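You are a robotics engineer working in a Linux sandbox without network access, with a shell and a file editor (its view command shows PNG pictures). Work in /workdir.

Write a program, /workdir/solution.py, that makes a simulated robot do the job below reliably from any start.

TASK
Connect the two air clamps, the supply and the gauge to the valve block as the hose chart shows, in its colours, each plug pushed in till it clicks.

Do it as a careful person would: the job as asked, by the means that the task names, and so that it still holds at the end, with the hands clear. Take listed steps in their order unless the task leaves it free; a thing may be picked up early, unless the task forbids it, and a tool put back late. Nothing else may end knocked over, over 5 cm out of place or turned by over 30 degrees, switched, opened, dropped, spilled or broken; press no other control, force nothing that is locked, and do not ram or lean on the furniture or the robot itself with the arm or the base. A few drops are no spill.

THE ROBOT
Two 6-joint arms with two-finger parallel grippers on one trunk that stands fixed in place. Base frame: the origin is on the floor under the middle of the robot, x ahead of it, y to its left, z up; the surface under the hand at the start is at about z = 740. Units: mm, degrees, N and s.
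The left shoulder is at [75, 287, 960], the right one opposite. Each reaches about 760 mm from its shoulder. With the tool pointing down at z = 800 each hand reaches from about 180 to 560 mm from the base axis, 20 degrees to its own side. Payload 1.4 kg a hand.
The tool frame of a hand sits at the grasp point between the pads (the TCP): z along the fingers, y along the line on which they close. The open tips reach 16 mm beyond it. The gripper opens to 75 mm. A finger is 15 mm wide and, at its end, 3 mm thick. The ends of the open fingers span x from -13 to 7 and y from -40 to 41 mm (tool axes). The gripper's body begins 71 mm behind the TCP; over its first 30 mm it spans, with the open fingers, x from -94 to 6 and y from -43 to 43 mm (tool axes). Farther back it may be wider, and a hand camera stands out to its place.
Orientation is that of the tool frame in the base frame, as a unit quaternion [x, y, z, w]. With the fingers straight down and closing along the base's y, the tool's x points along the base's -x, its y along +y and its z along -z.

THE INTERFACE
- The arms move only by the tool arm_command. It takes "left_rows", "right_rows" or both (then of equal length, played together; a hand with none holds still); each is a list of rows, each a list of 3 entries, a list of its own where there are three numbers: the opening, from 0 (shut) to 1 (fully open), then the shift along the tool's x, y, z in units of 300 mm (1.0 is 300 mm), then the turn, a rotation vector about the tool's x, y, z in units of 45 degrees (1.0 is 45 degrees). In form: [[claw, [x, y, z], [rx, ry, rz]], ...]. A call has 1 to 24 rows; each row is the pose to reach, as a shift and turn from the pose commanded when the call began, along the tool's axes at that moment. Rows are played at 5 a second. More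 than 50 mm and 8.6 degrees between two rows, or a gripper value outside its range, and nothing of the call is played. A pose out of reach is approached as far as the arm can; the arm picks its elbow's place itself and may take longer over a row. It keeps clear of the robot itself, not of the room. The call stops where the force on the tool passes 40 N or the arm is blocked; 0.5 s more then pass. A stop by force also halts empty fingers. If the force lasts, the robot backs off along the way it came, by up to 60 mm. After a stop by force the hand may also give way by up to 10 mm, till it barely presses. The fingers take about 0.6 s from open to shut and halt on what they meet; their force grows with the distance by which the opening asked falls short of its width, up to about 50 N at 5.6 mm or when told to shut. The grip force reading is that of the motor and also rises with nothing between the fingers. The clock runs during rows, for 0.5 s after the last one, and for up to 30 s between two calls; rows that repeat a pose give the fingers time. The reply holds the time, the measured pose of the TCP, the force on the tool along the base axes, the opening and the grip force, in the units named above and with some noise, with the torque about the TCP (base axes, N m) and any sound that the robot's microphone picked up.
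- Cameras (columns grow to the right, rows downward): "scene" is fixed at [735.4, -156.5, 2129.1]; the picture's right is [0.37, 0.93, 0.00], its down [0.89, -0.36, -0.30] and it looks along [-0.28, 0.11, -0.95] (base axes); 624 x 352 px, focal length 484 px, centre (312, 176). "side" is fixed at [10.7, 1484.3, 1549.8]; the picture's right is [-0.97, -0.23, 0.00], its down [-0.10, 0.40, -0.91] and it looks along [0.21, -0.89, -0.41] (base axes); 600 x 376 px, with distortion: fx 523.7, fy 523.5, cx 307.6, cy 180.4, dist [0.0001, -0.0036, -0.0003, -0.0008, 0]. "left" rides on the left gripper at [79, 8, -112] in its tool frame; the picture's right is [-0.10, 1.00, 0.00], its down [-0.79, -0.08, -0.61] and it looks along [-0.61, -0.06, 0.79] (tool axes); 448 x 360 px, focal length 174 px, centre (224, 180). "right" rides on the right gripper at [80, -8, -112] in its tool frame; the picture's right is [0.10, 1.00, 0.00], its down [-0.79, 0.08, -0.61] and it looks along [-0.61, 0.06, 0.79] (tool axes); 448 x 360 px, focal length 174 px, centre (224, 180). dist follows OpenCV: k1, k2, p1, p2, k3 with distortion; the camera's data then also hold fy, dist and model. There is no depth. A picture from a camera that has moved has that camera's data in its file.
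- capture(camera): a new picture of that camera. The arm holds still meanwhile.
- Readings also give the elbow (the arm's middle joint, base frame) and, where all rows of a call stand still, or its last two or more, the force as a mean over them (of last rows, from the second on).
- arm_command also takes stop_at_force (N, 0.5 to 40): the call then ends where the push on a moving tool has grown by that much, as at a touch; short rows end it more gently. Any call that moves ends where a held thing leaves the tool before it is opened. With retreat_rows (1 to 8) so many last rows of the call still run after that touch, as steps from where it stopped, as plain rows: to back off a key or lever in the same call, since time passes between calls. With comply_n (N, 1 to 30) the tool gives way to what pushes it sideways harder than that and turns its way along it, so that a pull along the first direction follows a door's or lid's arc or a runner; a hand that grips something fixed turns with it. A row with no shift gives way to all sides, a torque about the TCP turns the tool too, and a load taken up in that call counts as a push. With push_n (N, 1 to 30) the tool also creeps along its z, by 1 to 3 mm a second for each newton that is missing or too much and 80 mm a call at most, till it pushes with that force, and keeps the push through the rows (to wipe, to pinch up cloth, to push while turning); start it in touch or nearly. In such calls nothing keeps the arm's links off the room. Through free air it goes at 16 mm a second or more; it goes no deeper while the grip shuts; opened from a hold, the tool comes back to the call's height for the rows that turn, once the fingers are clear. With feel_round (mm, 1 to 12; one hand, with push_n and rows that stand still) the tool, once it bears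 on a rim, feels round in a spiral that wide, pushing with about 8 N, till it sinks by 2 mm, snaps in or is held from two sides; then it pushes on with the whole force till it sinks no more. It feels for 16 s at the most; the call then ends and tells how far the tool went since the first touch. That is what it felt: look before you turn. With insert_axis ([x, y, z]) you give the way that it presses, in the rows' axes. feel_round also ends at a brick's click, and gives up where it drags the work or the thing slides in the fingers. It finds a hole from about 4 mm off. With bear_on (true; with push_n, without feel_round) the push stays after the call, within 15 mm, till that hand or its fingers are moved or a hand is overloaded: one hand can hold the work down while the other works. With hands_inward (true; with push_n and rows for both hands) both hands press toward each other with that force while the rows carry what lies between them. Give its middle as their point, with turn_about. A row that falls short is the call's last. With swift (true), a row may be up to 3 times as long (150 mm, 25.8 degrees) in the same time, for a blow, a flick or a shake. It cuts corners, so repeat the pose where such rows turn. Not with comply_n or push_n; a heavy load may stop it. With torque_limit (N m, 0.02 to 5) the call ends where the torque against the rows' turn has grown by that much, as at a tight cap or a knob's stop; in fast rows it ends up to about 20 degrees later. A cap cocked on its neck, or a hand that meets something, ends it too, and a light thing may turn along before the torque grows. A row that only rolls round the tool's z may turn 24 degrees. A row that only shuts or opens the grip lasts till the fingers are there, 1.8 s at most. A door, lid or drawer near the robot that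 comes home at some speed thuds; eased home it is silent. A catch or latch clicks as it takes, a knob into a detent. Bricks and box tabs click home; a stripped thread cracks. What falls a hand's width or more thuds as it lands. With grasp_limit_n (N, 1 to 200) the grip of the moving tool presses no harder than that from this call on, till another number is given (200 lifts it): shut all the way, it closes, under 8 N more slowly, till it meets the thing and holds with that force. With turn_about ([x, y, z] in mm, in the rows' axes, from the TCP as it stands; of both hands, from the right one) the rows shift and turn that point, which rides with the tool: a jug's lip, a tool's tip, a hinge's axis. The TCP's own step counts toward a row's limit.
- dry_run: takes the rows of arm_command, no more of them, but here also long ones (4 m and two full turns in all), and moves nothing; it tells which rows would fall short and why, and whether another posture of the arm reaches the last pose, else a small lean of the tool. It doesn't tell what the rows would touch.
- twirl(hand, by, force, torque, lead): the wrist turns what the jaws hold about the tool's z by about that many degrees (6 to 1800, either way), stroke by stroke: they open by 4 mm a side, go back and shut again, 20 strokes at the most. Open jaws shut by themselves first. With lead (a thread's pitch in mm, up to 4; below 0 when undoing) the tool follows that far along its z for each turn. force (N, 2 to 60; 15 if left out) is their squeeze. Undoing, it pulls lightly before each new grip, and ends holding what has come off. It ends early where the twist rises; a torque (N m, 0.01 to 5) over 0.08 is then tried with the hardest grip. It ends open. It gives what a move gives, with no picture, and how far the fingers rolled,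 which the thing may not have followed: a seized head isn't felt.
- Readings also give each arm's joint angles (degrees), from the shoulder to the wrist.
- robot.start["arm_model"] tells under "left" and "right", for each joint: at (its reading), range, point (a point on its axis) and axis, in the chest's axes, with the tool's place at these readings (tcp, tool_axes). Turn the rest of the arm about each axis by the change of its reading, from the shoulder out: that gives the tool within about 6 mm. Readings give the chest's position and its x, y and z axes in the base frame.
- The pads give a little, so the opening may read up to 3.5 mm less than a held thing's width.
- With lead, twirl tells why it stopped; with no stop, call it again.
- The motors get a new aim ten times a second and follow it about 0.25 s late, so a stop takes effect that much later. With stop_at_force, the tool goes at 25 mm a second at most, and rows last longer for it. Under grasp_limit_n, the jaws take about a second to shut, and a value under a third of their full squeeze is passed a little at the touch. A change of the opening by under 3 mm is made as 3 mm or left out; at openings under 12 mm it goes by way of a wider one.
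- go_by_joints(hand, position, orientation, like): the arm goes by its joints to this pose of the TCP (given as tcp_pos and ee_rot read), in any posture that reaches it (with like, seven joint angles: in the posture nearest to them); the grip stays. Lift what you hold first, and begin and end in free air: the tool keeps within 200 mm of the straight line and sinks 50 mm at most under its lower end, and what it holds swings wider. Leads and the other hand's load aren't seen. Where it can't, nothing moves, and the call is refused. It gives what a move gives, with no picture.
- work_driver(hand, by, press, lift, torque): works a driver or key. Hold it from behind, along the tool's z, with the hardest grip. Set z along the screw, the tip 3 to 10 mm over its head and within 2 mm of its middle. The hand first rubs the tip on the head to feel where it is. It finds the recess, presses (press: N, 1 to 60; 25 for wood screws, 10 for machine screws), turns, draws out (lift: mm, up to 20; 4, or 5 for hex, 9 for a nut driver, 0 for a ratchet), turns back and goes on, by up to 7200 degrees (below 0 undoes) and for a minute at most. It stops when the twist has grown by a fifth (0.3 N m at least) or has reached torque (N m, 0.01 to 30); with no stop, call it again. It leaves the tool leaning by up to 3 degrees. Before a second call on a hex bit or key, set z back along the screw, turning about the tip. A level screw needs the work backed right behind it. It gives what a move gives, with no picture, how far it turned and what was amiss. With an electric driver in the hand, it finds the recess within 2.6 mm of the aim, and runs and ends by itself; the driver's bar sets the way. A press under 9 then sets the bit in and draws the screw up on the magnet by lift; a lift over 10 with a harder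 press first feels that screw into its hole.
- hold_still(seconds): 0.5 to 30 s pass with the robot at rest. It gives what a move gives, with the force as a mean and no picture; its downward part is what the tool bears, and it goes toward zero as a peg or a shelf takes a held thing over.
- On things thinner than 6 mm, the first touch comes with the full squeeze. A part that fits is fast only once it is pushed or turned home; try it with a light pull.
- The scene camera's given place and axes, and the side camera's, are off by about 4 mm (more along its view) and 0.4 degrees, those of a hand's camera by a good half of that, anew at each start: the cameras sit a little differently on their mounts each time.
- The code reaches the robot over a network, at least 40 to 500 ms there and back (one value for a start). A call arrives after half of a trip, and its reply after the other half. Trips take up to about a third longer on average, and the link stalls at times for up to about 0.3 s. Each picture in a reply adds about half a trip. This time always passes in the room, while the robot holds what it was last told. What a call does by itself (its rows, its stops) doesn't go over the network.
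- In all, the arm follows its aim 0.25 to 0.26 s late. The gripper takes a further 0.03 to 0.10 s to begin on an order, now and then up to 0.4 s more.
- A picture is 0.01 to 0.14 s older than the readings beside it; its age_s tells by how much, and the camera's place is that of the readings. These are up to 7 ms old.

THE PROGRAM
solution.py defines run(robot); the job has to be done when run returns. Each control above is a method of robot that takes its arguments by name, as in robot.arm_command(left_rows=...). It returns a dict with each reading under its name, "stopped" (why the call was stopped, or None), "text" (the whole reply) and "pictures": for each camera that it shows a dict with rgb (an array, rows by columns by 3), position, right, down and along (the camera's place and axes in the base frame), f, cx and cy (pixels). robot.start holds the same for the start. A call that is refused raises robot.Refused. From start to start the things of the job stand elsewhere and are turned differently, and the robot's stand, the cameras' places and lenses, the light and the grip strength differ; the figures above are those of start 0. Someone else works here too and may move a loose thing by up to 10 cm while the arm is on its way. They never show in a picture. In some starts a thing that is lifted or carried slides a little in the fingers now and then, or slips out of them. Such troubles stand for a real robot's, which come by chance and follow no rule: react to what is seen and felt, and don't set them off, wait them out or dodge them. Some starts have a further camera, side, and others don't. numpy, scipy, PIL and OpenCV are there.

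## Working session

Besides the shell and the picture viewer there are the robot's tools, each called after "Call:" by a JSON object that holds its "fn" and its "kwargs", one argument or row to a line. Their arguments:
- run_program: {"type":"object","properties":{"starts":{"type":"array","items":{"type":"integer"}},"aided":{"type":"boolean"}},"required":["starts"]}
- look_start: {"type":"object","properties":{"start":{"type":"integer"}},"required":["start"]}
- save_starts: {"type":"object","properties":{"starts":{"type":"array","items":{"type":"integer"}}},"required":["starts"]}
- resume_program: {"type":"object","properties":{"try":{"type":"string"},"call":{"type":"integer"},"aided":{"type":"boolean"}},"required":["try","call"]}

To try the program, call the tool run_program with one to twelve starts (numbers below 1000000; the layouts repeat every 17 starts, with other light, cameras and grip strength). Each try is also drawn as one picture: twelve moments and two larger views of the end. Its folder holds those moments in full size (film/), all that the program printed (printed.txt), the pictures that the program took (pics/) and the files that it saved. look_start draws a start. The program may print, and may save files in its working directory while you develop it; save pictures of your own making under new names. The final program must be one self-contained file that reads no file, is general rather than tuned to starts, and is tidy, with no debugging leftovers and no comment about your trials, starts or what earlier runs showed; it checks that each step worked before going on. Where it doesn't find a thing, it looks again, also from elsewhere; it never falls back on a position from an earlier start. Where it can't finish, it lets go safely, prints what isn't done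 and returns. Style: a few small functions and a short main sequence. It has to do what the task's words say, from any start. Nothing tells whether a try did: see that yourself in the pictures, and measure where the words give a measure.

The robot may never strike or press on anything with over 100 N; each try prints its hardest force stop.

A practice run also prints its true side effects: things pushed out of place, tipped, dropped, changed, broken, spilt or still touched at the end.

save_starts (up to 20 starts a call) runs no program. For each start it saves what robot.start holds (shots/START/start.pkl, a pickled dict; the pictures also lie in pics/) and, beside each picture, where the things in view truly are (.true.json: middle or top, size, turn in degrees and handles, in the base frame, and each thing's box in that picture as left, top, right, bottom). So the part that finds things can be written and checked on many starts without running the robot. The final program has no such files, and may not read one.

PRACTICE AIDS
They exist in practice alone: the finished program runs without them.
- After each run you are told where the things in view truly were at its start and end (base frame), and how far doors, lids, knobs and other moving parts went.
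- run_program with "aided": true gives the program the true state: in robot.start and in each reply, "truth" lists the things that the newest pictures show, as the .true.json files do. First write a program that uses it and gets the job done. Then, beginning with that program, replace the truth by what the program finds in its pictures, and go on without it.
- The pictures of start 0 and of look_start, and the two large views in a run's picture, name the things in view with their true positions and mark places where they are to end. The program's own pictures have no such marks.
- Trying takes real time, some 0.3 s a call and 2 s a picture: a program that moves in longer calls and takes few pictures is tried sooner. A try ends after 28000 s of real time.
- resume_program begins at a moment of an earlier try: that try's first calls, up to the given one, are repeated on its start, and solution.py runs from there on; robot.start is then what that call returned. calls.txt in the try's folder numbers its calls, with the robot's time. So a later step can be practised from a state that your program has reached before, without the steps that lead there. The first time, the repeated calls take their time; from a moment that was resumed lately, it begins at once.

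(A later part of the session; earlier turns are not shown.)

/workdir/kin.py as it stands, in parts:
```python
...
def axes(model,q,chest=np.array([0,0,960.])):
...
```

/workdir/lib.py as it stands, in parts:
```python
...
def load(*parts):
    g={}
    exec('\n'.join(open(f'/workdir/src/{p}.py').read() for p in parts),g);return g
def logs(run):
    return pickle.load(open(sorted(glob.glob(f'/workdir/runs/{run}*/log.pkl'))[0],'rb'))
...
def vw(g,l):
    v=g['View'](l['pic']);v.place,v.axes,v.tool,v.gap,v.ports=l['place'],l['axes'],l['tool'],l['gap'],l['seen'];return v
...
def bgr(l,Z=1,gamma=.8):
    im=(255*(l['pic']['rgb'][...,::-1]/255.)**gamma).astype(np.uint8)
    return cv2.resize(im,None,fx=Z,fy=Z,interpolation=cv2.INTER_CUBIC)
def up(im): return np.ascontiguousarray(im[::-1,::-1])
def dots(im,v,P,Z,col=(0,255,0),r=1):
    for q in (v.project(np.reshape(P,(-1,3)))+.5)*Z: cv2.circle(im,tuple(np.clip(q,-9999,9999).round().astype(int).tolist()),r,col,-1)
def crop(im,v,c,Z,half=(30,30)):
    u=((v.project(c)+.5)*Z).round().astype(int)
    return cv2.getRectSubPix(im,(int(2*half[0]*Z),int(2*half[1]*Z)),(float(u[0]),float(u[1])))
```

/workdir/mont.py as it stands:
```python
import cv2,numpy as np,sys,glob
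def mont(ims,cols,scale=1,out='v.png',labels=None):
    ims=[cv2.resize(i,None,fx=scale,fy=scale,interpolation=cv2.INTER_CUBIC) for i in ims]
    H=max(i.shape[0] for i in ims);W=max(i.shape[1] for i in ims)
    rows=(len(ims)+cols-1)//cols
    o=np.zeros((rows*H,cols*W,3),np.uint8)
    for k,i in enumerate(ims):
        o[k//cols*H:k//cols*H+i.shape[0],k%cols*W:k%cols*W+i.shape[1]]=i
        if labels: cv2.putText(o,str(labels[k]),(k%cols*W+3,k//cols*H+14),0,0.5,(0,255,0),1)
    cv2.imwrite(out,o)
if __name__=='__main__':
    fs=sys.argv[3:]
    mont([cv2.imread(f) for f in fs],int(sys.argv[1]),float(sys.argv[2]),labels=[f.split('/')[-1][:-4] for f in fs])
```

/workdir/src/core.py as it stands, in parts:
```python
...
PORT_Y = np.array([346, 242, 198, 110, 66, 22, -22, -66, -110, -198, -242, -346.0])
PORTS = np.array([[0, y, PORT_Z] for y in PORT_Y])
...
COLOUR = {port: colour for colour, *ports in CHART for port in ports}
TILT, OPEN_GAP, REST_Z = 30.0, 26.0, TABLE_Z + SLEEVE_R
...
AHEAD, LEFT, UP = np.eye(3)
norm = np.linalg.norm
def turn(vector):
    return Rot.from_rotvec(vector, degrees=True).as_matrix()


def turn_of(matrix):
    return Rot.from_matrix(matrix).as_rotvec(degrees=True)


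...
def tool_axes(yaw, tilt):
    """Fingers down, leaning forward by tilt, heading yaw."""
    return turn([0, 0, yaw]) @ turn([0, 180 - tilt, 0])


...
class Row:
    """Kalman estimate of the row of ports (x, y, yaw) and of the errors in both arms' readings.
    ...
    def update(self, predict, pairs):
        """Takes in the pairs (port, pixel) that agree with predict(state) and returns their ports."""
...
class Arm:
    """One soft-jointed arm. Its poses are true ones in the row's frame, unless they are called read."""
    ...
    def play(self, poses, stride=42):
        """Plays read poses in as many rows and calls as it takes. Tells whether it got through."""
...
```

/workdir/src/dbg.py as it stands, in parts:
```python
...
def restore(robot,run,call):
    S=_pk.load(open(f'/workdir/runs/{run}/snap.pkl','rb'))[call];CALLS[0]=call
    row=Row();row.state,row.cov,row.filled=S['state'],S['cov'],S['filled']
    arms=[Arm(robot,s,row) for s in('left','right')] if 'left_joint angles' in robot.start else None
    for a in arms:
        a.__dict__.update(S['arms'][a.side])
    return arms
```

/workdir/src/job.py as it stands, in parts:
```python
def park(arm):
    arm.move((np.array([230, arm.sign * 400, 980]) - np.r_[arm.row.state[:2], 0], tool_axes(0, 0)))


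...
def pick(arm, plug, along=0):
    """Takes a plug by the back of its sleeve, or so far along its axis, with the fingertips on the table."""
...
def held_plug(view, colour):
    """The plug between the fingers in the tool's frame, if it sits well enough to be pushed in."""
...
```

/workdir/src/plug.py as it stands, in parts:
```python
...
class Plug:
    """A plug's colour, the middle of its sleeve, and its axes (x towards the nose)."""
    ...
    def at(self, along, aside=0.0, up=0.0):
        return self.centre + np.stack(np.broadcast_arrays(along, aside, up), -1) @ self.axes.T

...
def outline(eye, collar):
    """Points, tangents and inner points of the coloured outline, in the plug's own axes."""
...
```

Call:
{"fn": "run_program", "kwargs": {
  "starts": [1],
  "aided": true
}}

```text
start 1: the program ran to its end; ended at 546 s after 252 calls; force stops 0; side effects: none; picture: runs/031_start1/film.png
truly, at the start (base frame, mm): yellow clamp hose middle [247.0, 288.0, 744.0]; yellow hose plug middle [354.0, 349.0, 747.0], turned -83.0 degrees; yellow hose plug middle [365.0, 254.0, 747.0], turned -83.0 degrees; blue clamp hose middle [327.0, 181.0, 744.0]; blue hose plug middle [442.0, 223.0, 747.0], turned -93.0 degrees; blue hose plug middle [437.0, 127.0, 747.0], turned -93.0 degrees; red clamp hose middle [262.0, 101.0, 746.0]; red hose plug middle [369.0, 163.0, 748.0], turned -81.0 degrees; red hose plug middle [379.0, 66.0, 747.0], turned -84.0 degrees; red clamp hose middle [249.0, 36.0, 746.0]; red hose plug middle [352.0, 102.0, 747.0], turned -79.0 degrees; red hose plug middle [368.0, 9.0, 747.0], turned -81.0 degrees; blue clamp hose middle [313.0, -124.0, 746.0]; blue hose plug middle [429.0, -99.0, 747.0], turned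 -102.0 degrees; blue hose plug middle [421.0, -179.0, 747.0], turned -95.0 degrees; white clamp hose middle [305.0, -174.0, 744.0]
truly, at the end (base frame, mm): yellow clamp hose middle [282.0, 331.0, 744.0]; yellow hose plug middle [397.0, 395.0, 748.0], turned -85.0 degrees; yellow hose plug middle [387.0, 243.0, 748.0], turned -109.0 degrees; blue clamp hose middle [348.0, 227.0, 757.0]; blue hose plug middle [474.0, 292.0, 785.0], turned -90.0 degrees; blue hose plug middle [437.0, 125.0, 748.0], turned -108.0 degrees; red clamp hose middle [262.0, 104.0, 744.0]; red hose plug middle [369.0, 171.0, 748.0], turned -81.0 degrees; red hose plug middle [379.0, 67.0, 747.0], turned -83.0 degrees; red clamp hose middle [249.0, 38.0, 746.0]; red hose plug middle [353.0, 103.0, 748.0], turned -81.0 degrees; red hose plug middle [368.0, 9.0, 748.0], turned -80.0 degrees; blue clamp hose middle [313.0, -124.0, 746.0]; blue hose plug middle [429.0, -99.0, 747.0], turned -102.0 degrees; blue hose plug middle [421.0, -179.0, 747.0], turned -95.0 degrees; white clamp hose middle [305.0, -174.0, 744.0]
    yellow [-90 346] y6 s0.73 -> 0 e0.00 c0.00
        yellow [-99 195] y-18 s0.83 -> 3 e0.00 c2.00
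        red [-118  121] y9 s0.78 -> 2 e0.43 c1.43
        blue [-50  75] y-19 s0.58 -> 5 e0.00 c0.88
        red [-134   52] y9 s0.86 -> 6 e0.00 c0.39
        red [-108   16] y7 s0.71 -> 4 e0.00 c2.00
        red [-119  -42] y10 s0.83 -> 10 e0.24 c1.24
        blue [ -58 -150] y-13 s0.56 -> 7 e0.24 c1.07
[205] SHIFT red [-134   52] y9 s0.86 (6, np.int64(0))
[207]    again red [-133   52] y8 s0.95 [ 0.4  0.3  0.0] pic 60
[208]    wob 19 [-24.7  18.9  52.0]
[209]    wob 19 [-25.3  18.4  53.0]
[210]    wob 13 [-26.8  17.8  53.2]
[210]   pick 0 False [-157.7   52.0  793.5] [ 0.3  0.5  8.0] w26.3 t468
      links blue ['P1', 75, -150, -231] [  9.0  40.0  40.0  40.0  40.0   3.0]
      links red [51, 120, -42, 16] [ 27.9   2.2  40.0  40.0   2.5  10.1]
[218] SURVEY left pic 61 [1] t478
        yellow [-90 346] y5 s0.62 -> 0 e0.00 c0.00
        yellow [-99 195] y-18 s0.82 -> 3 e0.00 c2.00
        red [-118  121] y9 s0.80 -> 2 e0.43 c1.43
        blue [-50  75] y-19 s0.59 -> 5 e0.00 c0.89
        red [-134   52] y9 s0.84 -> 6 e0.00 c0.39
        red [-108   16] y7 s0.74 -> 4 e0.00 c2.00
        red [-119  -42] y10 s0.80 -> 10 e0.19 c1.19
        blue [ -58 -150] y-13 s0.56 -> 7 e0.24 c1.07
[218] CONNECT red [-134   52] y9 s0.84 -> 6
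[220]    again red [-133   52] y8 s0.93 [ 0.4  0.2  0.3] pic 64
[221]    wob 19 [-24.6  18.2  52.3]
[222]    wob 19 [-26.1  18.3  51.9]
[223]    wob 13 [-28.2  17.7  51.7]
[223]   pick 0 False [-159.1   51.8  792.0] [ 0.5  0.9  7.8] w26.3 t495
      links blue ['P1', 75, -232, -151] [  9.2  40.0  40.0  40.0  40.0   3.3]
      links red [120, 51, -43, 15] [ 33.0  40.0   3.1   3.0  40.0  11.0]
[231] SURVEY left pic 65 [1] t505
        yellow [-90 346] y5 s0.64 -> 0 e0.00 c0.00
        yellow [-99 195] y-18 s0.81 -> 3 e0.00 c2.00
        red [-118  120] y9 s0.87 -> 2 e0.43 c1.43
        blue [-50  75] y-19 s0.62 -> 5 e0.00 c0.86
        red [-134   51] y9 s0.83 -> 6 e0.00 c0.32
        red [-108   15] y7 s0.76 -> 4 e0.00 c1.97
        red [-119  -43] y10 s0.81 -> 10 e0.29 c1.29
        blue [ -57 -151] y-13 s0.54 -> 7 e0.19 c1.09
[231] SHIFT blue [-50  75] y-19 s0.62 (4, np.int64(0))
[233]    again blue [-50  75] y-19 s0.98 [ 0.3  0.1 -0.1] pic 68
[234]    wob 19 [-25.4  17.6  50.5]
[235]    wob 19 [-25.6  18.5  51.4]
[236]    wob 13 [-26.8  17.3  51.3]
[236]   pick 0 False [-73.6  80.9 791.6] [  0.5   1.4 -19.6] w26.3 t522
FILLED [1] cpu 49
```

```bash
cd /workdir && head -150 runs/031_start1/printed.txt; ls runs | tail -3; cat lib.py
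```

```text
      links blue [77, 172, -151, -232] [  4.5  40.0  40.0  40.0  40.0   2.7]
      links red [-42, 15, 51, 110] [ 15.8   2.8  40.0  40.0   3.0  23.2]
[15] SURVEY left pic 4 [] t19
        yellow [-134  300] y7 s0.75 -> 0 e0.00 c0.00
        yellow [-122  205] y7 s0.94 -> 3 e0.00 c1.77
        blue [-46 173] y-3 s0.79 -> 1 e0.00 c0.00
        red [-119  111] y9 s0.92 -> 2 e0.00 c2.00
        blue [-50  77] y-3 s0.84 -> 5 e0.00 c1.18
        red [-135   51] y11 s0.92 -> 6 e0.00 c0.37
        red [-108   15] y7 s0.95 -> 4 e0.00 c1.94
        red [-119  -43] y8 s0.98 -> 10 e0.29 c1.29
        blue [ -58 -151] y-13 s0.72 -> 7 e0.43 c1.20
[15] CONNECT blue [-46 173] y-3 s0.79 -> 1
[17]    again blue [-45 173] y-3 s0.95 [ 0.3  0.4  0.3] pic 7
[18]    wob 19 [-3.0  1.1 -2.6]
[19]    wob 19 [-1.9  0.6 -2.4]
[20]    wob 13 [-2.6 -0.4 -0.8]
[21]   pick 0 True [-59.5 173.0 757.9] [-0.1  0.5 -2.9] w13.3 t36
[22]   carry [-64.0 245.0 789.3] 789 err [-0.8 -6.1  1.9] w 13.3
[23]    wob 19 [-4.4 -1.1 -3.1]
[24]   held [ 16.9  -2.8 -11.1] [ 0.0 -0.7 -0.0] w 13.3 ports [0, 1, 3, 4, 5, 6] pic 8
[25]    wob 19 [ 3.0  0.3  1.3]
[26]    wob 19 [ 1.6  0.7  1.4]
[27]    push 11 [ 8.7 -0.1 -2.0] [ 0.1 -0.3 -0.0]
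[28]    ! ['heard: snap', 'row 10 (left hand): the arm was blocked']
[28]    push 33 [ 20.0   0.4   1.4] [ 0.2 -2.5  0.2]
[28]  insert 1 True
      links blue ['P1', 75, -150, -231] [  6.0  40.0  40.0  40.0  40.0   2.6]
      links red [-42, 51, 118, 15] [  2.4  40.0  12.6  29.0  40.0   3.2]
[36] SURVEY left pic 9 [1] t71
        yellow [-134  299] y7 s0.75 -> 0 e0.00 c0.00
        yellow [-122  202] y7 s0.97 -> 3 e0.00 c2.00
        red [-118  118] y9 s0.91 -> 2 e0.52 c1.52
        blue [-50  75] y-19 s0.70 -> 5 e0.00 c0.85
        red [-134   52] y8 s0.91 -> 6 e0.00 c0.41
        red [-108   16] y7 s0.88 -> 4 e0.00 c2.00
        red [-120  -42] y9 s0.97 -> 10 e0.29 c1.29
        blue [ -57 -151] y-13 s0.69 -> 7 e0.43 c1.17
[36] CONNECT yellow [-134  299] y7 s0.75 -> 0
[38]    again yellow [-133  299] y7 s0.96 [ 1.0  0.4  0.1] pic 12
[39]    wob 19 [ 1.1  0.0  0.9]
[40]    wob 13 [ 2.1  0.7  2.7]
[41]   pick 0 True [-145.3  298.7  758.2] [-0.0  0.4  6.8] w13.5 t85
[42]   carry [-64.0 349.0 789.3] 789 err [ 2.5  0.5  3.9] w 13.3
[43]    wob 19 [ 0.5  0.1  0.2]
[44]   held [ 14.9  -2.9 -11.1] [ 0.0 -0.4 -0.7] w 13.3 ports [0, 2, 3] pic 13
[45]    wob 19 [-0.1  0.5 -0.3]
[46]    push 11 [ 5.5 -1.0 -0.1] [-0.0  0.8 -0.3]
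[47]    wob 9 [ 1.1 -0.9  0.4]
[48]    wob 19 [-1.4 -0.4 -0.3]
[49]   held [ 14.9  -2.7 -11.2] [-0.0 -0.3 -0.7] w 13.3 ports [0, 2, 3] pic 14
[50]    wob 19 [ 2.8  2.3  1.0]
[51]    wob 19 [ 1.1  0.3  0.1]
[52]    wob 19 [ 1.6  0.6  0.7]
[53]    push 11 [ 4.7  0.8 -0.8] [ 0.2  0.6 -0.1]
[54]    wob 9 [ 1.8 -0.7 -0.9]
[55]    wob 19 [ 0.3  0.4 -0.4]
[56]   held [ 15.0  -2.9 -11.5] [ 0.0 -0.2 -0.8] w 13.5 ports [0, 2, 3] pic 15
[57]    wob 19 [ 2.3  0.9  0.8]
[58]    wob 19 [ 1.2 -0.3  1.4]
[59]    wob 19 [ 0.1 -0.2  0.1]
[60]    push 11 [ 4.8  1.6 -0.7] [ 0.2  0.8  0.1]
[61]    wob 9 [ 2.3 -0.9  0.0]
[62]    wob 19 [ 1.6  0.0  0.3]
[63]   held [ 15.0  -2.4 -11.1] [ 0.0 -0.1 -0.8] w 13.3 ports [0, 2, 3] pic 16
[64]    wob 19 [ 0.1  0.4  0.7]
[65]    push 11 [ 4.6  1.5 -1.6] [ 0.2  0.7  0.2]
[66]    wob 9 [ 0.4 -1.4 -0.8]
[66]  insert 0 False
[67]   carry [-109.0  349.0  757.5] 789 err [ 3.7 -0.8  6.0] w 13.3
      links blue ['P1', 75, -150, -228] [  6.2  40.0  40.0  40.0  40.0   2.9]
      links red [-42, 51, 15, 120] [  2.7  11.2  40.0  40.0  30.6   3.3]
[75] SURVEY left pic 17 [1] t190
        yellow [-90 346] y5 s0.79 -> 0 e0.00 c0.00
        yellow [-100  196] y-17 s0.90 -> 3 e0.00 c2.00
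        red [-118  121] y9 s0.90 -> 2 e0.33 c1.33
        blue [-50  75] y-19 s0.77 -> 5 e0.00 c0.81
        red [-135   52] y8 s0.93 -> 6 e0.00 c0.38
        red [-108   15] y7 s0.92 -> 4 e0.00 c2.00
        red [-120  -43] y9 s0.97 -> 10 e0.29 c1.29
        blue [ -58 -151] y-14 s0.71 -> 7 e0.43 c1.19
[75] SHIFT red [-135   52] y8 s0.93 (5, np.int64(0))
[77]    again red [-133   52] y9 s0.98 [ 1.3  0.5 -0.1] pic 20
[78]    wob 19 [-2.5  7.9  5.5]
[79]    wob 19 [-5.7 14.9 10.6]
[80]    wob 13 [-21.2  19.9  55.2]
[80]   pick 0 False [-162.4   55.2  800.9] [ 1.2 -0.0  8.1] w26.3 t197
      links blue ['P1', 75, -150, -231] [  8.4  40.0  40.0  40.0  40.0   3.2]
      links red [51, -42, 120, 15] [  3.3  31.0  40.0  40.0  11.7   3.4]
[88] SURVEY left pic 21 [1] t207
        yellow [-91 346] y5 s0.59 -> 0 e0.00 c0.00
        yellow [-100  195] y-18 s0.81 -> 3 e0.00 c2.00
        red [-118  121] y9 s0.80 -> 2 e0.43 c1.43
        blue [-50  75] y-19 s0.62 -> 5 e0.00 c0.83
        red [-134   52] y9 s0.87 -> 6 e0.00 c0.36
        red [-108   16] y7 s0.74 -> 4 e0.00 c2.00
        red [-119  -43] y10 s0.82 -> 10 e0.14 c1.14
        blue [ -57 -151] y-12 s0.55 -> 7 e0.24 c1.10
[88] CONNECT blue [-50  75] y-19 s0.62 -> 5
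[90]    again blue [-50  75] y-19 s0.98 [ 0.4  0.0 -0.0] pic 24
[91]    wob 19 [-24.9  17.4  50.8]
[92]    wob 19 [-23.6  17.5  52.3]
[93]    wob 13 [-26.9  18.8  50.8]
[93]   pick 0 False [-73.9  82.3 791.1] [  0.6   1.3 -19.4] w26.3 t224
      links blue ['P1', 75, -232, -151] [  6.8  40.0  40.0  40.0  40.0   2.9]
      links red [51, 120, -43, 15] [ 35.5   3.1  40.0  40.0   3.5  10.9]
[101] SURVEY left pic 25 [1] t234
        yellow [-91 346] y6 s0.65 -> 0 e0.00 c0.00
        yellow [-100  195] y-18 s0.83 -> 3 e0.00 c2.00
        red [-118  120] y9 s0.81 -> 2 e0.43 c1.43
        blue [-50  75] y-19 s0.63 -> 5 e0.00 c0.86
        red [-134   51] y9 s0.82 -> 6 e0.00 c0.29
        red [-108   15] y8 s0.78 -> 4 e0.00 c1.95
        red [-119  -43] y10 s0.81 -> 10 e0.19 c1.19
        blue [ -57 -151] y-13 s0.53 -> 7 e0.24 c1.14
[101] CONNECT red [-134   51] y9 s0.82 -> 6
[103]    again red [-133   52] y8 s0.96 [ 0.7  0.9  0.1] pic 28
[104]    wob 19 [-24.5  18.4  51.4]
[105]    wob 19 [-25.2  18.1  51.5]
[106]    wob 13 [-27.2  17.6  51.9]
[106]   pick 0 False [-158.1   51.7  792.3] [ 0.5  0.9  7.7] w26.3 t251
      links blue ['P1', 75, -231, -150] [  8.4  40.0  40.0  40.0  40.0   3.0]
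      links red [51, 120, -42, 15] [ 31.5   2.5  40.0  40.0   3.1  10.7]
[114] SURVEY left pic 29 [1] t260
        yellow [-90 346] y5 s0.62 -> 0 e0.00 c0.00
        yellow [-100  195] y-18 s0.85 -> 3 e0.00 c2.00
        red [-118  121] y9 s0.86 -> 2 e0.43 c1.43
        blue [-50  75] y-19 s0.61 -> 5 e0.00 c0.85
        red [-134   52] y9 s0.88 -> 6 e0.00 c0.38
        red [-108   16] y7 s0.78 -> 4 e0.00 c2.00
        red [-119  -43] y10 s0.83 -> 10 e0.24 c1.24
        blue [ -58 -151] y-12 s0.52 -> 7 e0.24 c1.07
[114] SHIFT yellow [-90 346] y5 s0.62 (0, np.int64(0))
[116]    again yellow [-90 346] y5 s0.94 [ 0.4 -0.2 -0.2] pic 32
[117]    wob 19 [-23.9  15.8  52.1]
[118]    wob 19 [-22.8  16.5  53.3]
[119]    wob 13 [-28.7  17.0  52.1]
[119]   pick 0 False [-116.1  346.0  792.4] [ 0.4  1.8  4.4] w26.3 t278
      links blue ['P1', 75, -150, -232] [  7.6  40.0  40.0  40.0  40.0   3.2]
      links red [120, 51, -42, 15] [ 30.9  40.0   3.4   2.9  40.0  12.2]
[127] SURVEY left pic 33 [1] t288
        yellow [-91 346] y5 s0.66 -> 0 e0.00 c0.00
        yellow [-100  195] y-18 s0.81 -> 3 e0.00 c2.00
        red [-118  121] y10 s0.85 -> 2 e0.43 c1.43
        blue [-50  75] y-19 s0.55 -> 5 e0.00 c0.84
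        red [-134   52] y9 s0.83 -> 6 e0.00 c0.35
        red [-108   15] y8 s0.77 -> 4 e0.00 c2.00
        red [-119  -43] y10 s0.82 -> 10 e0.29 c1.29
        blue [ -57 -151] y-13 s0.54 -> 7 e0.19 c1.05
[127] CONNECT yellow [-91 346] y5 s0.66 -> 0
029_start2
030_start1
031_start1
import pickle,sys,glob,numpy as np,cv2
from mont import mont
def load(*parts):
    g={}
    exec('\n'.join(open(f'/workdir/src/{p}.py').read() for p in parts),g);return g
def logs(run):
    return pickle.load(open(sorted(glob.glob(f'/workdir/runs/{run}*/log.pkl'))[0],'rb'))
np.set_printoptions(suppress=True,precision=1,linewidth=170)
def vw(g,l):
    v=g['View'](l['pic']);v.place,v.axes,v.tool,v.gap,v.ports=l['place'],l['axes'],l['tool'],l['gap'],l['seen'];return v
def rowof(g,l):
    r=g['Row']();r.state=l['state'].copy();r.cov=l['cov'].copy();r.filled=set(l['filled']);return r
def bgr(l,Z=1,gamma=.8):
    im=(255*(l['pic']['rgb'][...,::-1]/255.)**gamma).astype(np.uint8)
    return cv2.resize(im,None,fx=Z,fy=Z,interpolation=cv2.INTER_CUBIC)
def up(im): return np.ascontiguousarray(im[::-1,::-1])
def dots(im,v,P,Z,col=(0,255,0),r=1):
    for q in (v.project(np.reshape(P,(-1,3)))+.5)*Z: cv2.circle(im,tuple(np.clip(q,-9999,9999).round().astype(int).tolist()),r,col,-1)
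def crop(im,v,c,Z,half=(30,30)):
    u=((v.project(c)+.5)*Z).round().astype(int)
    return cv2.getRectSubPix(im,(int(2*half[0]*Z),int(2*half[1]*Z)),(float(u[0]),float(u[1])))
```

View /workdir/runs/031_start1/film.png

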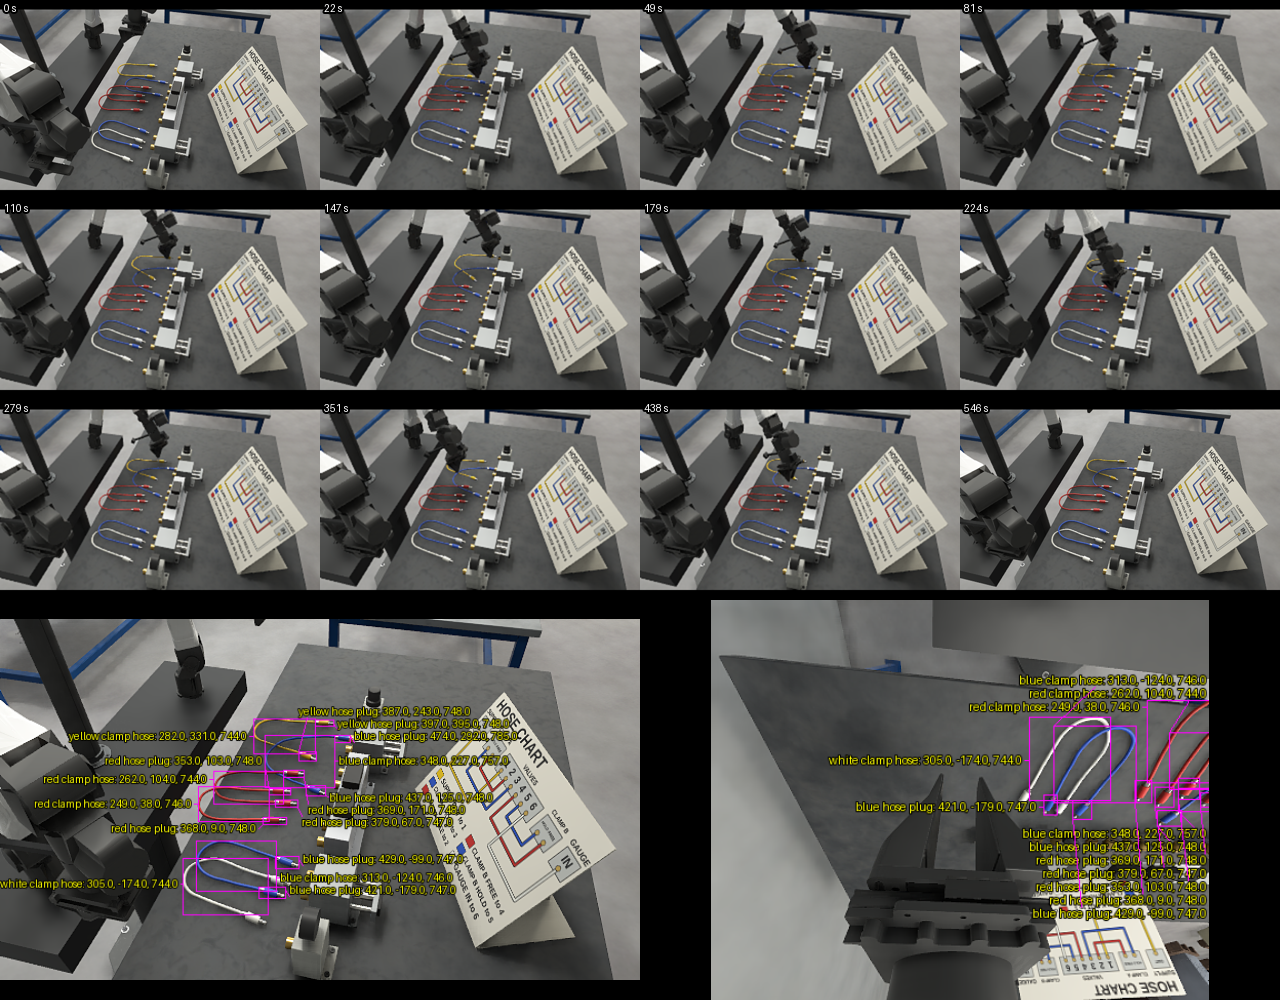

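```bash
cd /workdir && ls runs/031_start1 && sed -n 74,84p runs/031_start1/calls.txt | cut -c1-400; python3 -c "
from lib import *
L=logs('031')
for k in (19,20,21,24): print(L[k]['call'],L[k]['angles'],L[k]['reading'][0])
import pickle
s=pickle.load(open('shots/1/start.pkl','rb'));print(s['arm_model']['left']['range'])
"
```

```text
calls.txt
film
film.png
log.pkl
pics
printed.txt
snap.pkl
solution.py
74 189.8 s arm_command
75 190.0 s capture
76 193.7 s arm_command
77 193.9 s capture
78 195.3 s arm_command
79 196.2 s arm_command
80 197.1 s arm_command
81 198.2 s arm_command
82 199.9 s arm_command
83 201.7 s arm_command
84 201.8 s capture
75 [20.6 30.2 91.9 52.8 91.9 19.5] [405.1 160.5 865.3]
77 [ 45.4  14.2 132.2  10.8 115.2  48.4] [325.3  89.7 814.1]
84 [ 21.4  -6.5 103.6  78.   89.   22.4] [ 258.5  201.3 1009.2]
90 [ 26.9   6.7 128.6  11.4  94.4   7. ] [385.5 143.  865.8]
[[-148.0, 173.0], [-88.0, 118.0], [0.0, 0.0], [2.0, 175.0], [-88.0, 88.0], [2.0, 178.0], [-118.0, 118.0]]
```

```bash
cd /workdir && cat > src/e9.py <<'EOF'
def main(robot):
    arms=restore(robot,'031',75);a=arms[0]
    plug=Plug('red',np.array([-135,52,REST_Z]),turn(8*UP))
    f=robot._r.arm_command
    class Rb:
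        start=robot.start
        def __getattr__(s,n): return getattr(robot,n)
        def arm_command(s,**k):
            r=robot.arm_command(**k);print(r['stopped'],'|',r['text']);return r
    a.robot=Rb()
    pick(a,plug)
EOF
./mk.sh core plug plan job dbg e9; cat mk.sh
```

```text
#!/bin/bash
cd /workdir; cat $(for f in "$@"; do echo src/$f.py; done) > solution.py; python3 -m py_compile solution.py
```

Call:
{"fn": "resume_program", "kwargs": {
  "try": "031_start1",
  "call": 75
}}

```text
start 1: the program crashed; ended at 190 s after 0 calls; force stops 0; side effects: none; picture: runs/032_start1/film.png
truly, at the start (base frame, mm): yellow clamp hose middle [247.0, 288.0, 744.0]; yellow hose plug middle [354.0, 349.0, 747.0], turned -83.0 degrees; yellow hose plug middle [365.0, 254.0, 747.0], turned -83.0 degrees; blue clamp hose middle [327.0, 181.0, 744.0]; blue hose plug middle [442.0, 223.0, 747.0], turned -93.0 degrees; blue hose plug middle [437.0, 127.0, 747.0], turned -93.0 degrees; red clamp hose middle [262.0, 101.0, 746.0]; red hose plug middle [369.0, 163.0, 748.0], turned -81.0 degrees; red hose plug middle [379.0, 66.0, 747.0], turned -84.0 degrees; red clamp hose middle [249.0, 36.0, 746.0]; red hose plug middle [352.0, 102.0, 747.0], turned -79.0 degrees; red hose plug middle [368.0, 9.0, 747.0], turned -81.0 degrees; blue clamp hose middle [313.0, -124.0, 746.0]; blue hose plug middle [429.0, -99.0, 747.0], turned -102.0 degrees; blue hose plug middle [421.0, -179.0, 747.0], turned -95.0 degrees; white clamp hose middle [305.0, -174.0, 744.0]
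truly, at the end (base frame, mm): yellow clamp hose middle [282.0, 331.0, 744.0]; yellow hose plug middle [397.0, 395.0, 748.0], turned -85.0 degrees; yellow hose plug middle [387.0, 243.0, 748.0], turned -109.0 degrees; blue clamp hose middle [348.0, 227.0, 757.0]; blue hose plug middle [474.0, 292.0, 785.0], turned -90.0 degrees; blue hose plug middle [437.0, 125.0, 748.0], turned -108.0 degrees; red clamp hose middle [262.0, 104.0, 744.0]; red hose plug middle [369.0, 171.0, 748.0], turned -81.0 degrees; red hose plug middle [379.0, 67.0, 747.0], turned -83.0 degrees; red clamp hose middle [249.0, 38.0, 746.0]; red hose plug middle [353.0, 103.0, 748.0], turned -81.0 degrees; red hose plug middle [368.0, 9.0, 748.0], turned -80.0 degrees; blue clamp hose middle [313.0, -124.0, 746.0]; blue hose plug middle [429.0, -99.0, 747.0], turned -102.0 degrees; blue hose plug middle [421.0, -179.0, 747.0], turned -95.0 degrees; white clamp hose middle [305.0, -174.0, 744.0]
Traceback (most recent call last):
  File "solution.py", line 865, in run
    try: main(_Counting(robot))
         ~~~~^^^^^^^^^^^^^^^^^^
  File "solution.py", line 878, in main
    arms=restore(robot,'031',75);a=arms[0]
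  File "solution.py", line 871, in restore
    S=_pk.load(open(f'/workdir/runs/{run}/snap.pkl','rb'))[call];CALLS[0]=call
               ~~~~^^^^^^^^^^^^^^^^^^^^^^^^^^^^^^^^^^^^^^
FileNotFoundError: [Errno 2] No such file or directory: '/workdir/runs/031/snap.pkl'
Traceback (most recent call last):
  File "solution.py", line 868, in run
    print('FILLED',sorted(ARMS['left'].row.filled),'cpu',round(_tm.process_time()))
                          ~~~~^^^^^^^^
KeyError: 'left'
```

```bash
cd /workdir && sed -i "s/'031',75/'031_start1',75/" src/e9.py && ./mk.sh core plug plan job dbg e9
```

```text
(no output)
```

Call:
{"fn": "resume_program", "kwargs": {
  "try": "031_start1",
  "call": 75
}}

```text
start 1: the program ran to its end; ended at 195 s after 5 calls; force stops 0; side effects: none; picture: runs/033_start1/film.png
truly, at the start (base frame, mm): yellow clamp hose middle [247.0, 288.0, 744.0]; yellow hose plug middle [354.0, 349.0, 747.0], turned -83.0 degrees; yellow hose plug middle [365.0, 254.0, 747.0], turned -83.0 degrees; blue clamp hose middle [327.0, 181.0, 744.0]; blue hose plug middle [442.0, 223.0, 747.0], turned -93.0 degrees; blue hose plug middle [437.0, 127.0, 747.0], turned -93.0 degrees; red clamp hose middle [262.0, 101.0, 746.0]; red hose plug middle [369.0, 163.0, 748.0], turned -81.0 degrees; red hose plug middle [379.0, 66.0, 747.0], turned -84.0 degrees; red clamp hose middle [249.0, 36.0, 746.0]; red hose plug middle [352.0, 102.0, 747.0], turned -79.0 degrees; red hose plug middle [368.0, 9.0, 747.0], turned -81.0 degrees; blue clamp hose middle [313.0, -124.0, 746.0]; blue hose plug middle [429.0, -99.0, 747.0], turned -102.0 degrees; blue hose plug middle [421.0, -179.0, 747.0], turned -95.0 degrees; white clamp hose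 middle [305.0, -174.0, 744.0]
truly, at the end (base frame, mm): yellow clamp hose middle [282.0, 331.0, 744.0]; yellow hose plug middle [397.0, 395.0, 748.0], turned -85.0 degrees; yellow hose plug middle [387.0, 243.0, 748.0], turned -109.0 degrees; blue clamp hose middle [348.0, 227.0, 757.0]; blue hose plug middle [474.0, 292.0, 785.0], turned -90.0 degrees; blue hose plug middle [437.0, 125.0, 748.0], turned -108.0 degrees; red clamp hose middle [262.0, 104.0, 744.0]; red hose plug middle [369.0, 171.0, 748.0], turned -81.0 degrees; red hose plug middle [379.0, 67.0, 747.0], turned -83.0 degrees; red clamp hose middle [249.0, 38.0, 746.0]; red hose plug middle [353.0, 103.0, 748.0], turned -81.0 degrees; red hose plug middle [368.0, 9.0, 748.0], turned -80.0 degrees; blue clamp hose middle [313.0, -124.0, 746.0]; blue hose plug middle [429.0, -99.0, 747.0], turned -102.0 degrees; blue hose plug middle [421.0, -179.0, 747.0], turned -95.0 degrees; white clamp hose middle [305.0, -174.0, 744.0]
.0, 979.5]
right_ee_rot: [0.003, 1.0, -0.002, -0.007]
right_wrist_force: [-0.4, -0.3, 0.5]
right_ft_torque: [0.03, -0.03, 0.01]
right_finger_gap: 26.3
right_finger_force: 0.0
right_joint angles: [-24.8, -7.3, 0.0, 111.7, 76.3, 90.5, -24.4]
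right_elbow: [48.1, -294.0, 1222.0]
left joints allow a turn about the tool's z of: [0.0, -60.0]
chest position: [0.1, -0.1, 959.9]
chest axes: [[1.0, 0.0, 0.0], [0.0, 1.0, 0.0], [0.0, 0.0, 1.0]]
stops so far: 1
[78]    wob 19 [-0.7  6.7  6.9]
None | clock: 194.5
left_tcp_pos: [320.7, 88.7, 810.2]
left_ee_rot: [-0.077, 0.954, -0.003, 0.289]
left_wrist_force: [1.7, 0.2, 0.5]
left_ft_torque: [0.06, 0.02, 0.01]
left_finger_gap: 26.3
left_finger_force: 0.0
left_joint angles: [45.9, 14.0, 0.0, 133.7, 9.2, 115.0, 49.9]
left_elbow: [118.1, 240.0, 1215.9]
left hand out of reach, approached as far as the arm can: row 1 (row 1: the arm would meet the robot's body; short by 15.0 mm and 2.0 degrees)
right_tcp_pos: [229.2, -400.0, 979.5]
right_ee_rot: [0.003, 1.0, -0.002, -0.007]
right_wrist_force: [0.4, -0.2, 0.4]
right_ft_torque: [0.03, 0.01, -0.03]
right_finger_gap: 26.3
right_finger_force: 0.2
right_joint angles: [-24.8, -7.3, 0.0, 111.7, 76.3, 90.5, -24.4]
right_elbow: [48.1, -294.0, 1222.0]
left joints allow a turn about the tool's z of: [0.0, -60.0]
chest position: [0.1, -0.1, 959.9]
chest axes: [[1.0, 0.0, 0.0], [0.0, 1.0, 0.0], [0.0, 0.0, 1.0]]
stops so far: 1
[79]    wob 19 [-1.9 12.7 13.4]
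None | clock: 195.4
left_tcp_pos: [320.6, 88.7, 810.2]
left_ee_rot: [-0.077, 0.954, -0.003, 0.289]
left_wrist_force: [1.5, -1.0, 0.8]
left_ft_torque: [0.08, 0.0, 0.0]
left_finger_gap: 26.3
left_finger_force: 0.1
left_joint angles: [45.9, 14.0, 0.0, 133.7, 9.2, 115.0, 49.9]
left_elbow: [118.1, 240.0, 1215.9]
left hand out of reach, approached as far as the arm can: row 1 (row 1: the arm would meet the robot's body; short by 14.0 mm and 1.0 degrees)
right_tcp_pos: [229.2, -400.0, 979.5]
right_ee_rot: [0.003, 1.0, -0.002, -0.007]
right_wrist_force: [0.3, 0.1, -0.1]
right_ft_torque: [-0.02, -0.01, 0.0]
right_finger_gap: 26.3
right_finger_force: 0.0
right_joint angles: [-24.8, -7.3, 0.0, 111.7, 76.3, 90.5, -24.4]
right_elbow: [48.1, -294.0, 1222.0]
left joints allow a turn about the tool's z of: [0.0, -60.0]
chest position: [0.1, -0.1, 959.9]
chest axes: [[1.0, 0.0, 0.0], [0.0, 1.0, 0.0], [0.0, 0.0, 1.0]]
stops so far: 1
[80]    wob 13 [-15.5  17.1  59.0]
[80]   pick 0 False [-161.0   54.5  802.0] [ 0.8 -0.3  8.0] w26.3 t195
FILLED [1] cpu 1
```

```bash
cd /workdir && cat > src/e10.py <<'EOF'
def main(robot):
    row=Row();a=Arm(robot,'left',row);b=Arm(robot,'right',row)
    park(b)
    a.play([(np.array([400,200,850.]),tool_axes(0,20))]*2)
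    first=True
    for z in (757,800):
      for tilt in (30,15,0):
        for yaw in (-35,0,35):
            out=[]
            for y in (-100,0,80,160,240,320,420):
                p,R=a.aim;S=tool_axes(yaw,tilt);xs=np.arange(420,185,-10)
                rows=[[.3,list(R.T@(np.array([x,y,z])-p)/300),list(turn_of(R.T@S)/45)] for x in xs]
                r=robot._r.dry_run(left_rows=rows)
                if first: print(r);first=False
                m=re.search(r'row (\d+): ([^;]*)',r['text'])
                out.append(f'{xs[int(m.group(1))-1]}{"b" if "body" in m.group(2) else "j" if "joint" in m.group(2) else "?"}' if m else '-')
                if m: EV.append(m.group(2))
            print(z,tilt,yaw,out)
    print(set(EV))
EOF
./mk.sh core plug plan job dbg e10; python3 - <<'EOF'
import pickle,glob,json
for k in range(17):
    try: s=pickle.load(open(f'/workdir/shots/{k}/start.pkl','rb'));print(k,s['chest position'],end='; ')
    except Exception as e: print(e)
EOF
```

```text
0 [0.0, -0.0, 960.1]; 1 [0.1, -0.1, 959.9]; 2 [-0.1, -0.1, 960.0]; 3 [0.1, -0.1, 960.0]; 4 [0.0, -0.1, 960.0]; 5 [-0.0, -0.1, 960.1]; 6 [0.0, -0.2, 959.9]; 7 [0.0, 0.1, 959.8]; 8 [0.0, -0.2, 960.0]; 9 [-0.1, -0.1, 959.8]; 10 [-0.2, 0.1, 960.2]; 11 [-0.1, 0.0, 960.1]; 12 [-0.1, 0.0, 960.1]; 13 [-0.1, 0.2, 960.1]; 14 [0.1, -0.0, 960.0]; 15 [-0.1, -0.0, 960.0]; 16 [-0.2, -0.1, 960.0]; 
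```

Call:
{"fn": "run_program", "kwargs": {
  "starts": [1],
  "aided": true
}}

```text
start 1: the program ran to its end; ended at 28 s after 128 calls; force stops 0; side effects: none; picture: runs/034_start1/film.png
truly, at the start (base frame, mm): yellow clamp hose middle [247.0, 288.0, 744.0]; yellow hose plug middle [354.0, 349.0, 747.0], turned -83.0 degrees; yellow hose plug middle [365.0, 254.0, 747.0], turned -83.0 degrees; blue clamp hose middle [327.0, 181.0, 744.0]; blue hose plug middle [442.0, 223.0, 747.0], turned -93.0 degrees; blue hose plug middle [437.0, 127.0, 747.0], turned -93.0 degrees; red clamp hose middle [262.0, 101.0, 746.0]; red hose plug middle [369.0, 163.0, 748.0], turned -81.0 degrees; red hose plug middle [379.0, 66.0, 747.0], turned -84.0 degrees; red clamp hose middle [249.0, 36.0, 746.0]; red hose plug middle [352.0, 102.0, 747.0], turned -79.0 degrees; red hose plug middle [368.0, 9.0, 747.0], turned -81.0 degrees; blue clamp hose middle [313.0, -124.0, 746.0]; blue hose plug middle [429.0, -99.0, 747.0], turned -102.0 degrees; blue hose plug middle [421.0, -179.0, 747.0], turned -95.0 degrees; white clamp hose middle [305.0, -174.0, 744.0]
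truly, at the end (base frame, mm): yellow clamp hose middle [247.0, 288.0, 744.0]; yellow hose plug middle [354.0, 349.0, 747.0], turned -83.0 degrees; yellow hose plug middle [365.0, 254.0, 747.0], turned -83.0 degrees; blue clamp hose middle [327.0, 181.0, 744.0]; blue hose plug middle [442.0, 223.0, 747.0], turned -93.0 degrees; blue hose plug middle [437.0, 127.0, 747.0], turned -93.0 degrees; red clamp hose middle [262.0, 101.0, 746.0]; red hose plug middle [369.0, 163.0, 748.0], turned -81.0 degrees; red hose plug middle [379.0, 66.0, 747.0], turned -84.0 degrees; red clamp hose middle [249.0, 36.0, 746.0]; red hose plug middle [352.0, 102.0, 747.0], turned -79.0 degrees; red hose plug middle [368.0, 9.0, 747.0], turned -81.0 degrees; blue clamp hose middle [313.0, -124.0, 746.0]; blue hose plug middle [429.0, -99.0, 747.0], turned -102.0 degrees; blue hose plug middle [421.0, -179.0, 747.0], turned -95.0 degrees; white clamp hose middle [305.0, -174.0, 744.0]
79.0, 66.0, 747.0], 'size': [15.0, 15.0, 52.0], 'yaw': -84.0, 'tilt': 90, 'foot_top_z': [740.0, 755.0]}, {'name': 'red clamp hose', 'centre': [249.0, 36.0, 746.0], 'corners': [[344.0, 5.0, 747.0], [329.0, 98.0, 747.0], [186.0, 59.0, 749.0], [197.0, -5.0, 744.0]], 'top_z': 749.0}, {'name': 'red hose plug', 'centre': [352.0, 102.0, 747.0], 'size': [15.0, 15.0, 52.0], 'yaw': -79.0, 'tilt': 90, 'foot_top_z': [739.0, 756.0]}, {'name': 'red hose plug', 'centre': [368.0, 9.0, 747.0], 'size': [15.0, 15.0, 52.0], 'yaw': -81.0, 'tilt': 90, 'foot_top_z': [739.0, 756.0]}, {'name': 'blue clamp hose', 'centre': [313.0, -124.0, 746.0], 'corners': [[406.0, -94.0, 747.0], [260.0, -84.0, 745.0], [252.0, -149.0, 749.0], [397.0, -177.0, 747.0]], 'top_z': 749.0}, {'name': 'blue hose plug', 'centre': [429.0, -99.0, 747.0], 'size':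 [15.0, 15.0, 52.0], 'yaw': -102.0, 'tilt': 90, 'foot_top_z': [739.0, 756.0]}, {'name': 'blue hose plug', 'centre': [421.0, -179.0, 747.0], 'size': [15.0, 15.0, 52.0], 'yaw': -95.0, 'tilt': 90, 'foot_top_z': [740.0, 755.0]}, {'name': 'white clamp hose', 'centre': [305.0, -174.0, 744.0], 'corners': [[403.0, -145.0, 747.0], [256.0, -132.0, 743.0], [240.0, -194.0, 743.0], [382.0, -237.0, 747.0]], 'top_z': 747.0}], 'pictures': {}}
757 30 -35 ['280b', '280b', '280b', '280b', '280b', '280b', '210b']
757 30 0 ['310b', '310b', '310b', '310b', '310b', '310b', '310b']
757 30 35 ['290b', '290b', '290b', '290b', '290b', '290b', '290b']
757 15 -35 ['260b', '260b', '260b', '260b', '260b', '260b', '200b']
757 15 0 ['290b', '290b', '290b', '290b', '290b', '290b', '290b']
757 15 35 ['270b', '270b', '270b', '270b', '270b', '270b', '270b']
757 0 -35 ['420?', '-', '-', '-', '-', '-', '-']
757 0 0 ['420?', '-', '-', '-', '190b', '200b', '-']
757 0 35 ['420?', '-', '-', '-', '-', '190b', '-']
800 30 -35 ['280b', '280b', '280b', '280b', '280b', '280b', '210b']
800 30 0 ['310b', '310b', '310b', '310b', '310b', '310b', '310b']
800 30 35 ['400j', '290b', '290b', '290b', '290b', '290b', '290b']
800 15 -35 ['200b', '200b', '200b', '200b', '200b', '200b', '200b']
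800 15 0 ['-', '-', '-', '-', '220b', '220b', '-']
800 15 35 ['420?', '190b', '190b', '190b', '190b', '210b', '200b']
800 0 -35 ['420?', '-', '-', '-', '190b', '-', '-']
800 0 0 ['420j', '-', '-', '-', '190b', '200b', '-']
800 0 35 ['420?', '-', '-', '-', '-', '190b', '-']
{"the arm can't take that pose from this posture", "the arm would meet the robot's body", 'joint 4 at its end (1 is at the shoulder)'}
FILLED [] cpu 1
```

```bash
cd /workdir && cat > t8.py <<'EOF'
from lib import *
g=load('core','plug','plan','job');globals().update({k:g[k] for k in g if not k.startswith('__')})
L=logs(sys.argv[1]);ims=[]
for k in map(int,sys.argv[2:]):
    l=L[k];v=vw(g,l);port=abs(PORT_Y-v.tool[0][1]).argmin();c=COLOUR[port]
    h=held_plug(v,c);p,R=v.tool;im=bgr(l,6)
    if h:
        pl=Plug(c,p+R@h.centre,R@h.axes)
        pts,_,_=outline((v.place-pl.centre)@pl.axes,c!='white');dots(im,v,pl.centre+pts@pl.axes.T,6)
        base=turn(l['state'][2]*UP)@pl.at(2)+np.r_[l['state'][:2],0]
        t=[np.array(t['centre']) for t in l['truth'] or [] if t['name']==c+' hose plug'];t=min(t,key=lambda t:norm(t-base)) if t else None
        print(k,port,'est',base,'true',t,'state',l['state'][:3],'rel',pl.at(2)-PORTS[port])
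    dots(im,v,PORTS,6,(255,0,255),2)
    ims.append(up(crop(im,v,p+[20,0,-5],6,(45,45))))
cv2.imwrite('v.png',np.hstack(ims))
EOF
python3 t8.py 031 8 13 14 15 16
```

```text
8 1 est [417.8 289.8 774.5] true [433. 293. 776.] state [467.2  47.1  -0.1] rel [-49.7   0.6 -10.8]
13 0 est [420.2 395.1 778.4] true [434. 398. 780.] state [467.1  46.8  -0.2] rel [-48.1   2.1  -6.9]
14 0 est [419.7 392.2 777.9] true [434. 395. 779.] state [467.   46.8  -0.2] rel [-48.5  -0.8  -7.4]
15 0 est [421.6 393.5 777.4] true [436. 396. 779.] state [467.   46.8  -0.2] rel [-46.7   0.6  -7.9]
16 0 est [422.9 393.6 778.5] true [437. 396. 780.] state [467.   46.7  -0.2] rel [-45.5   0.7  -6.8]
```

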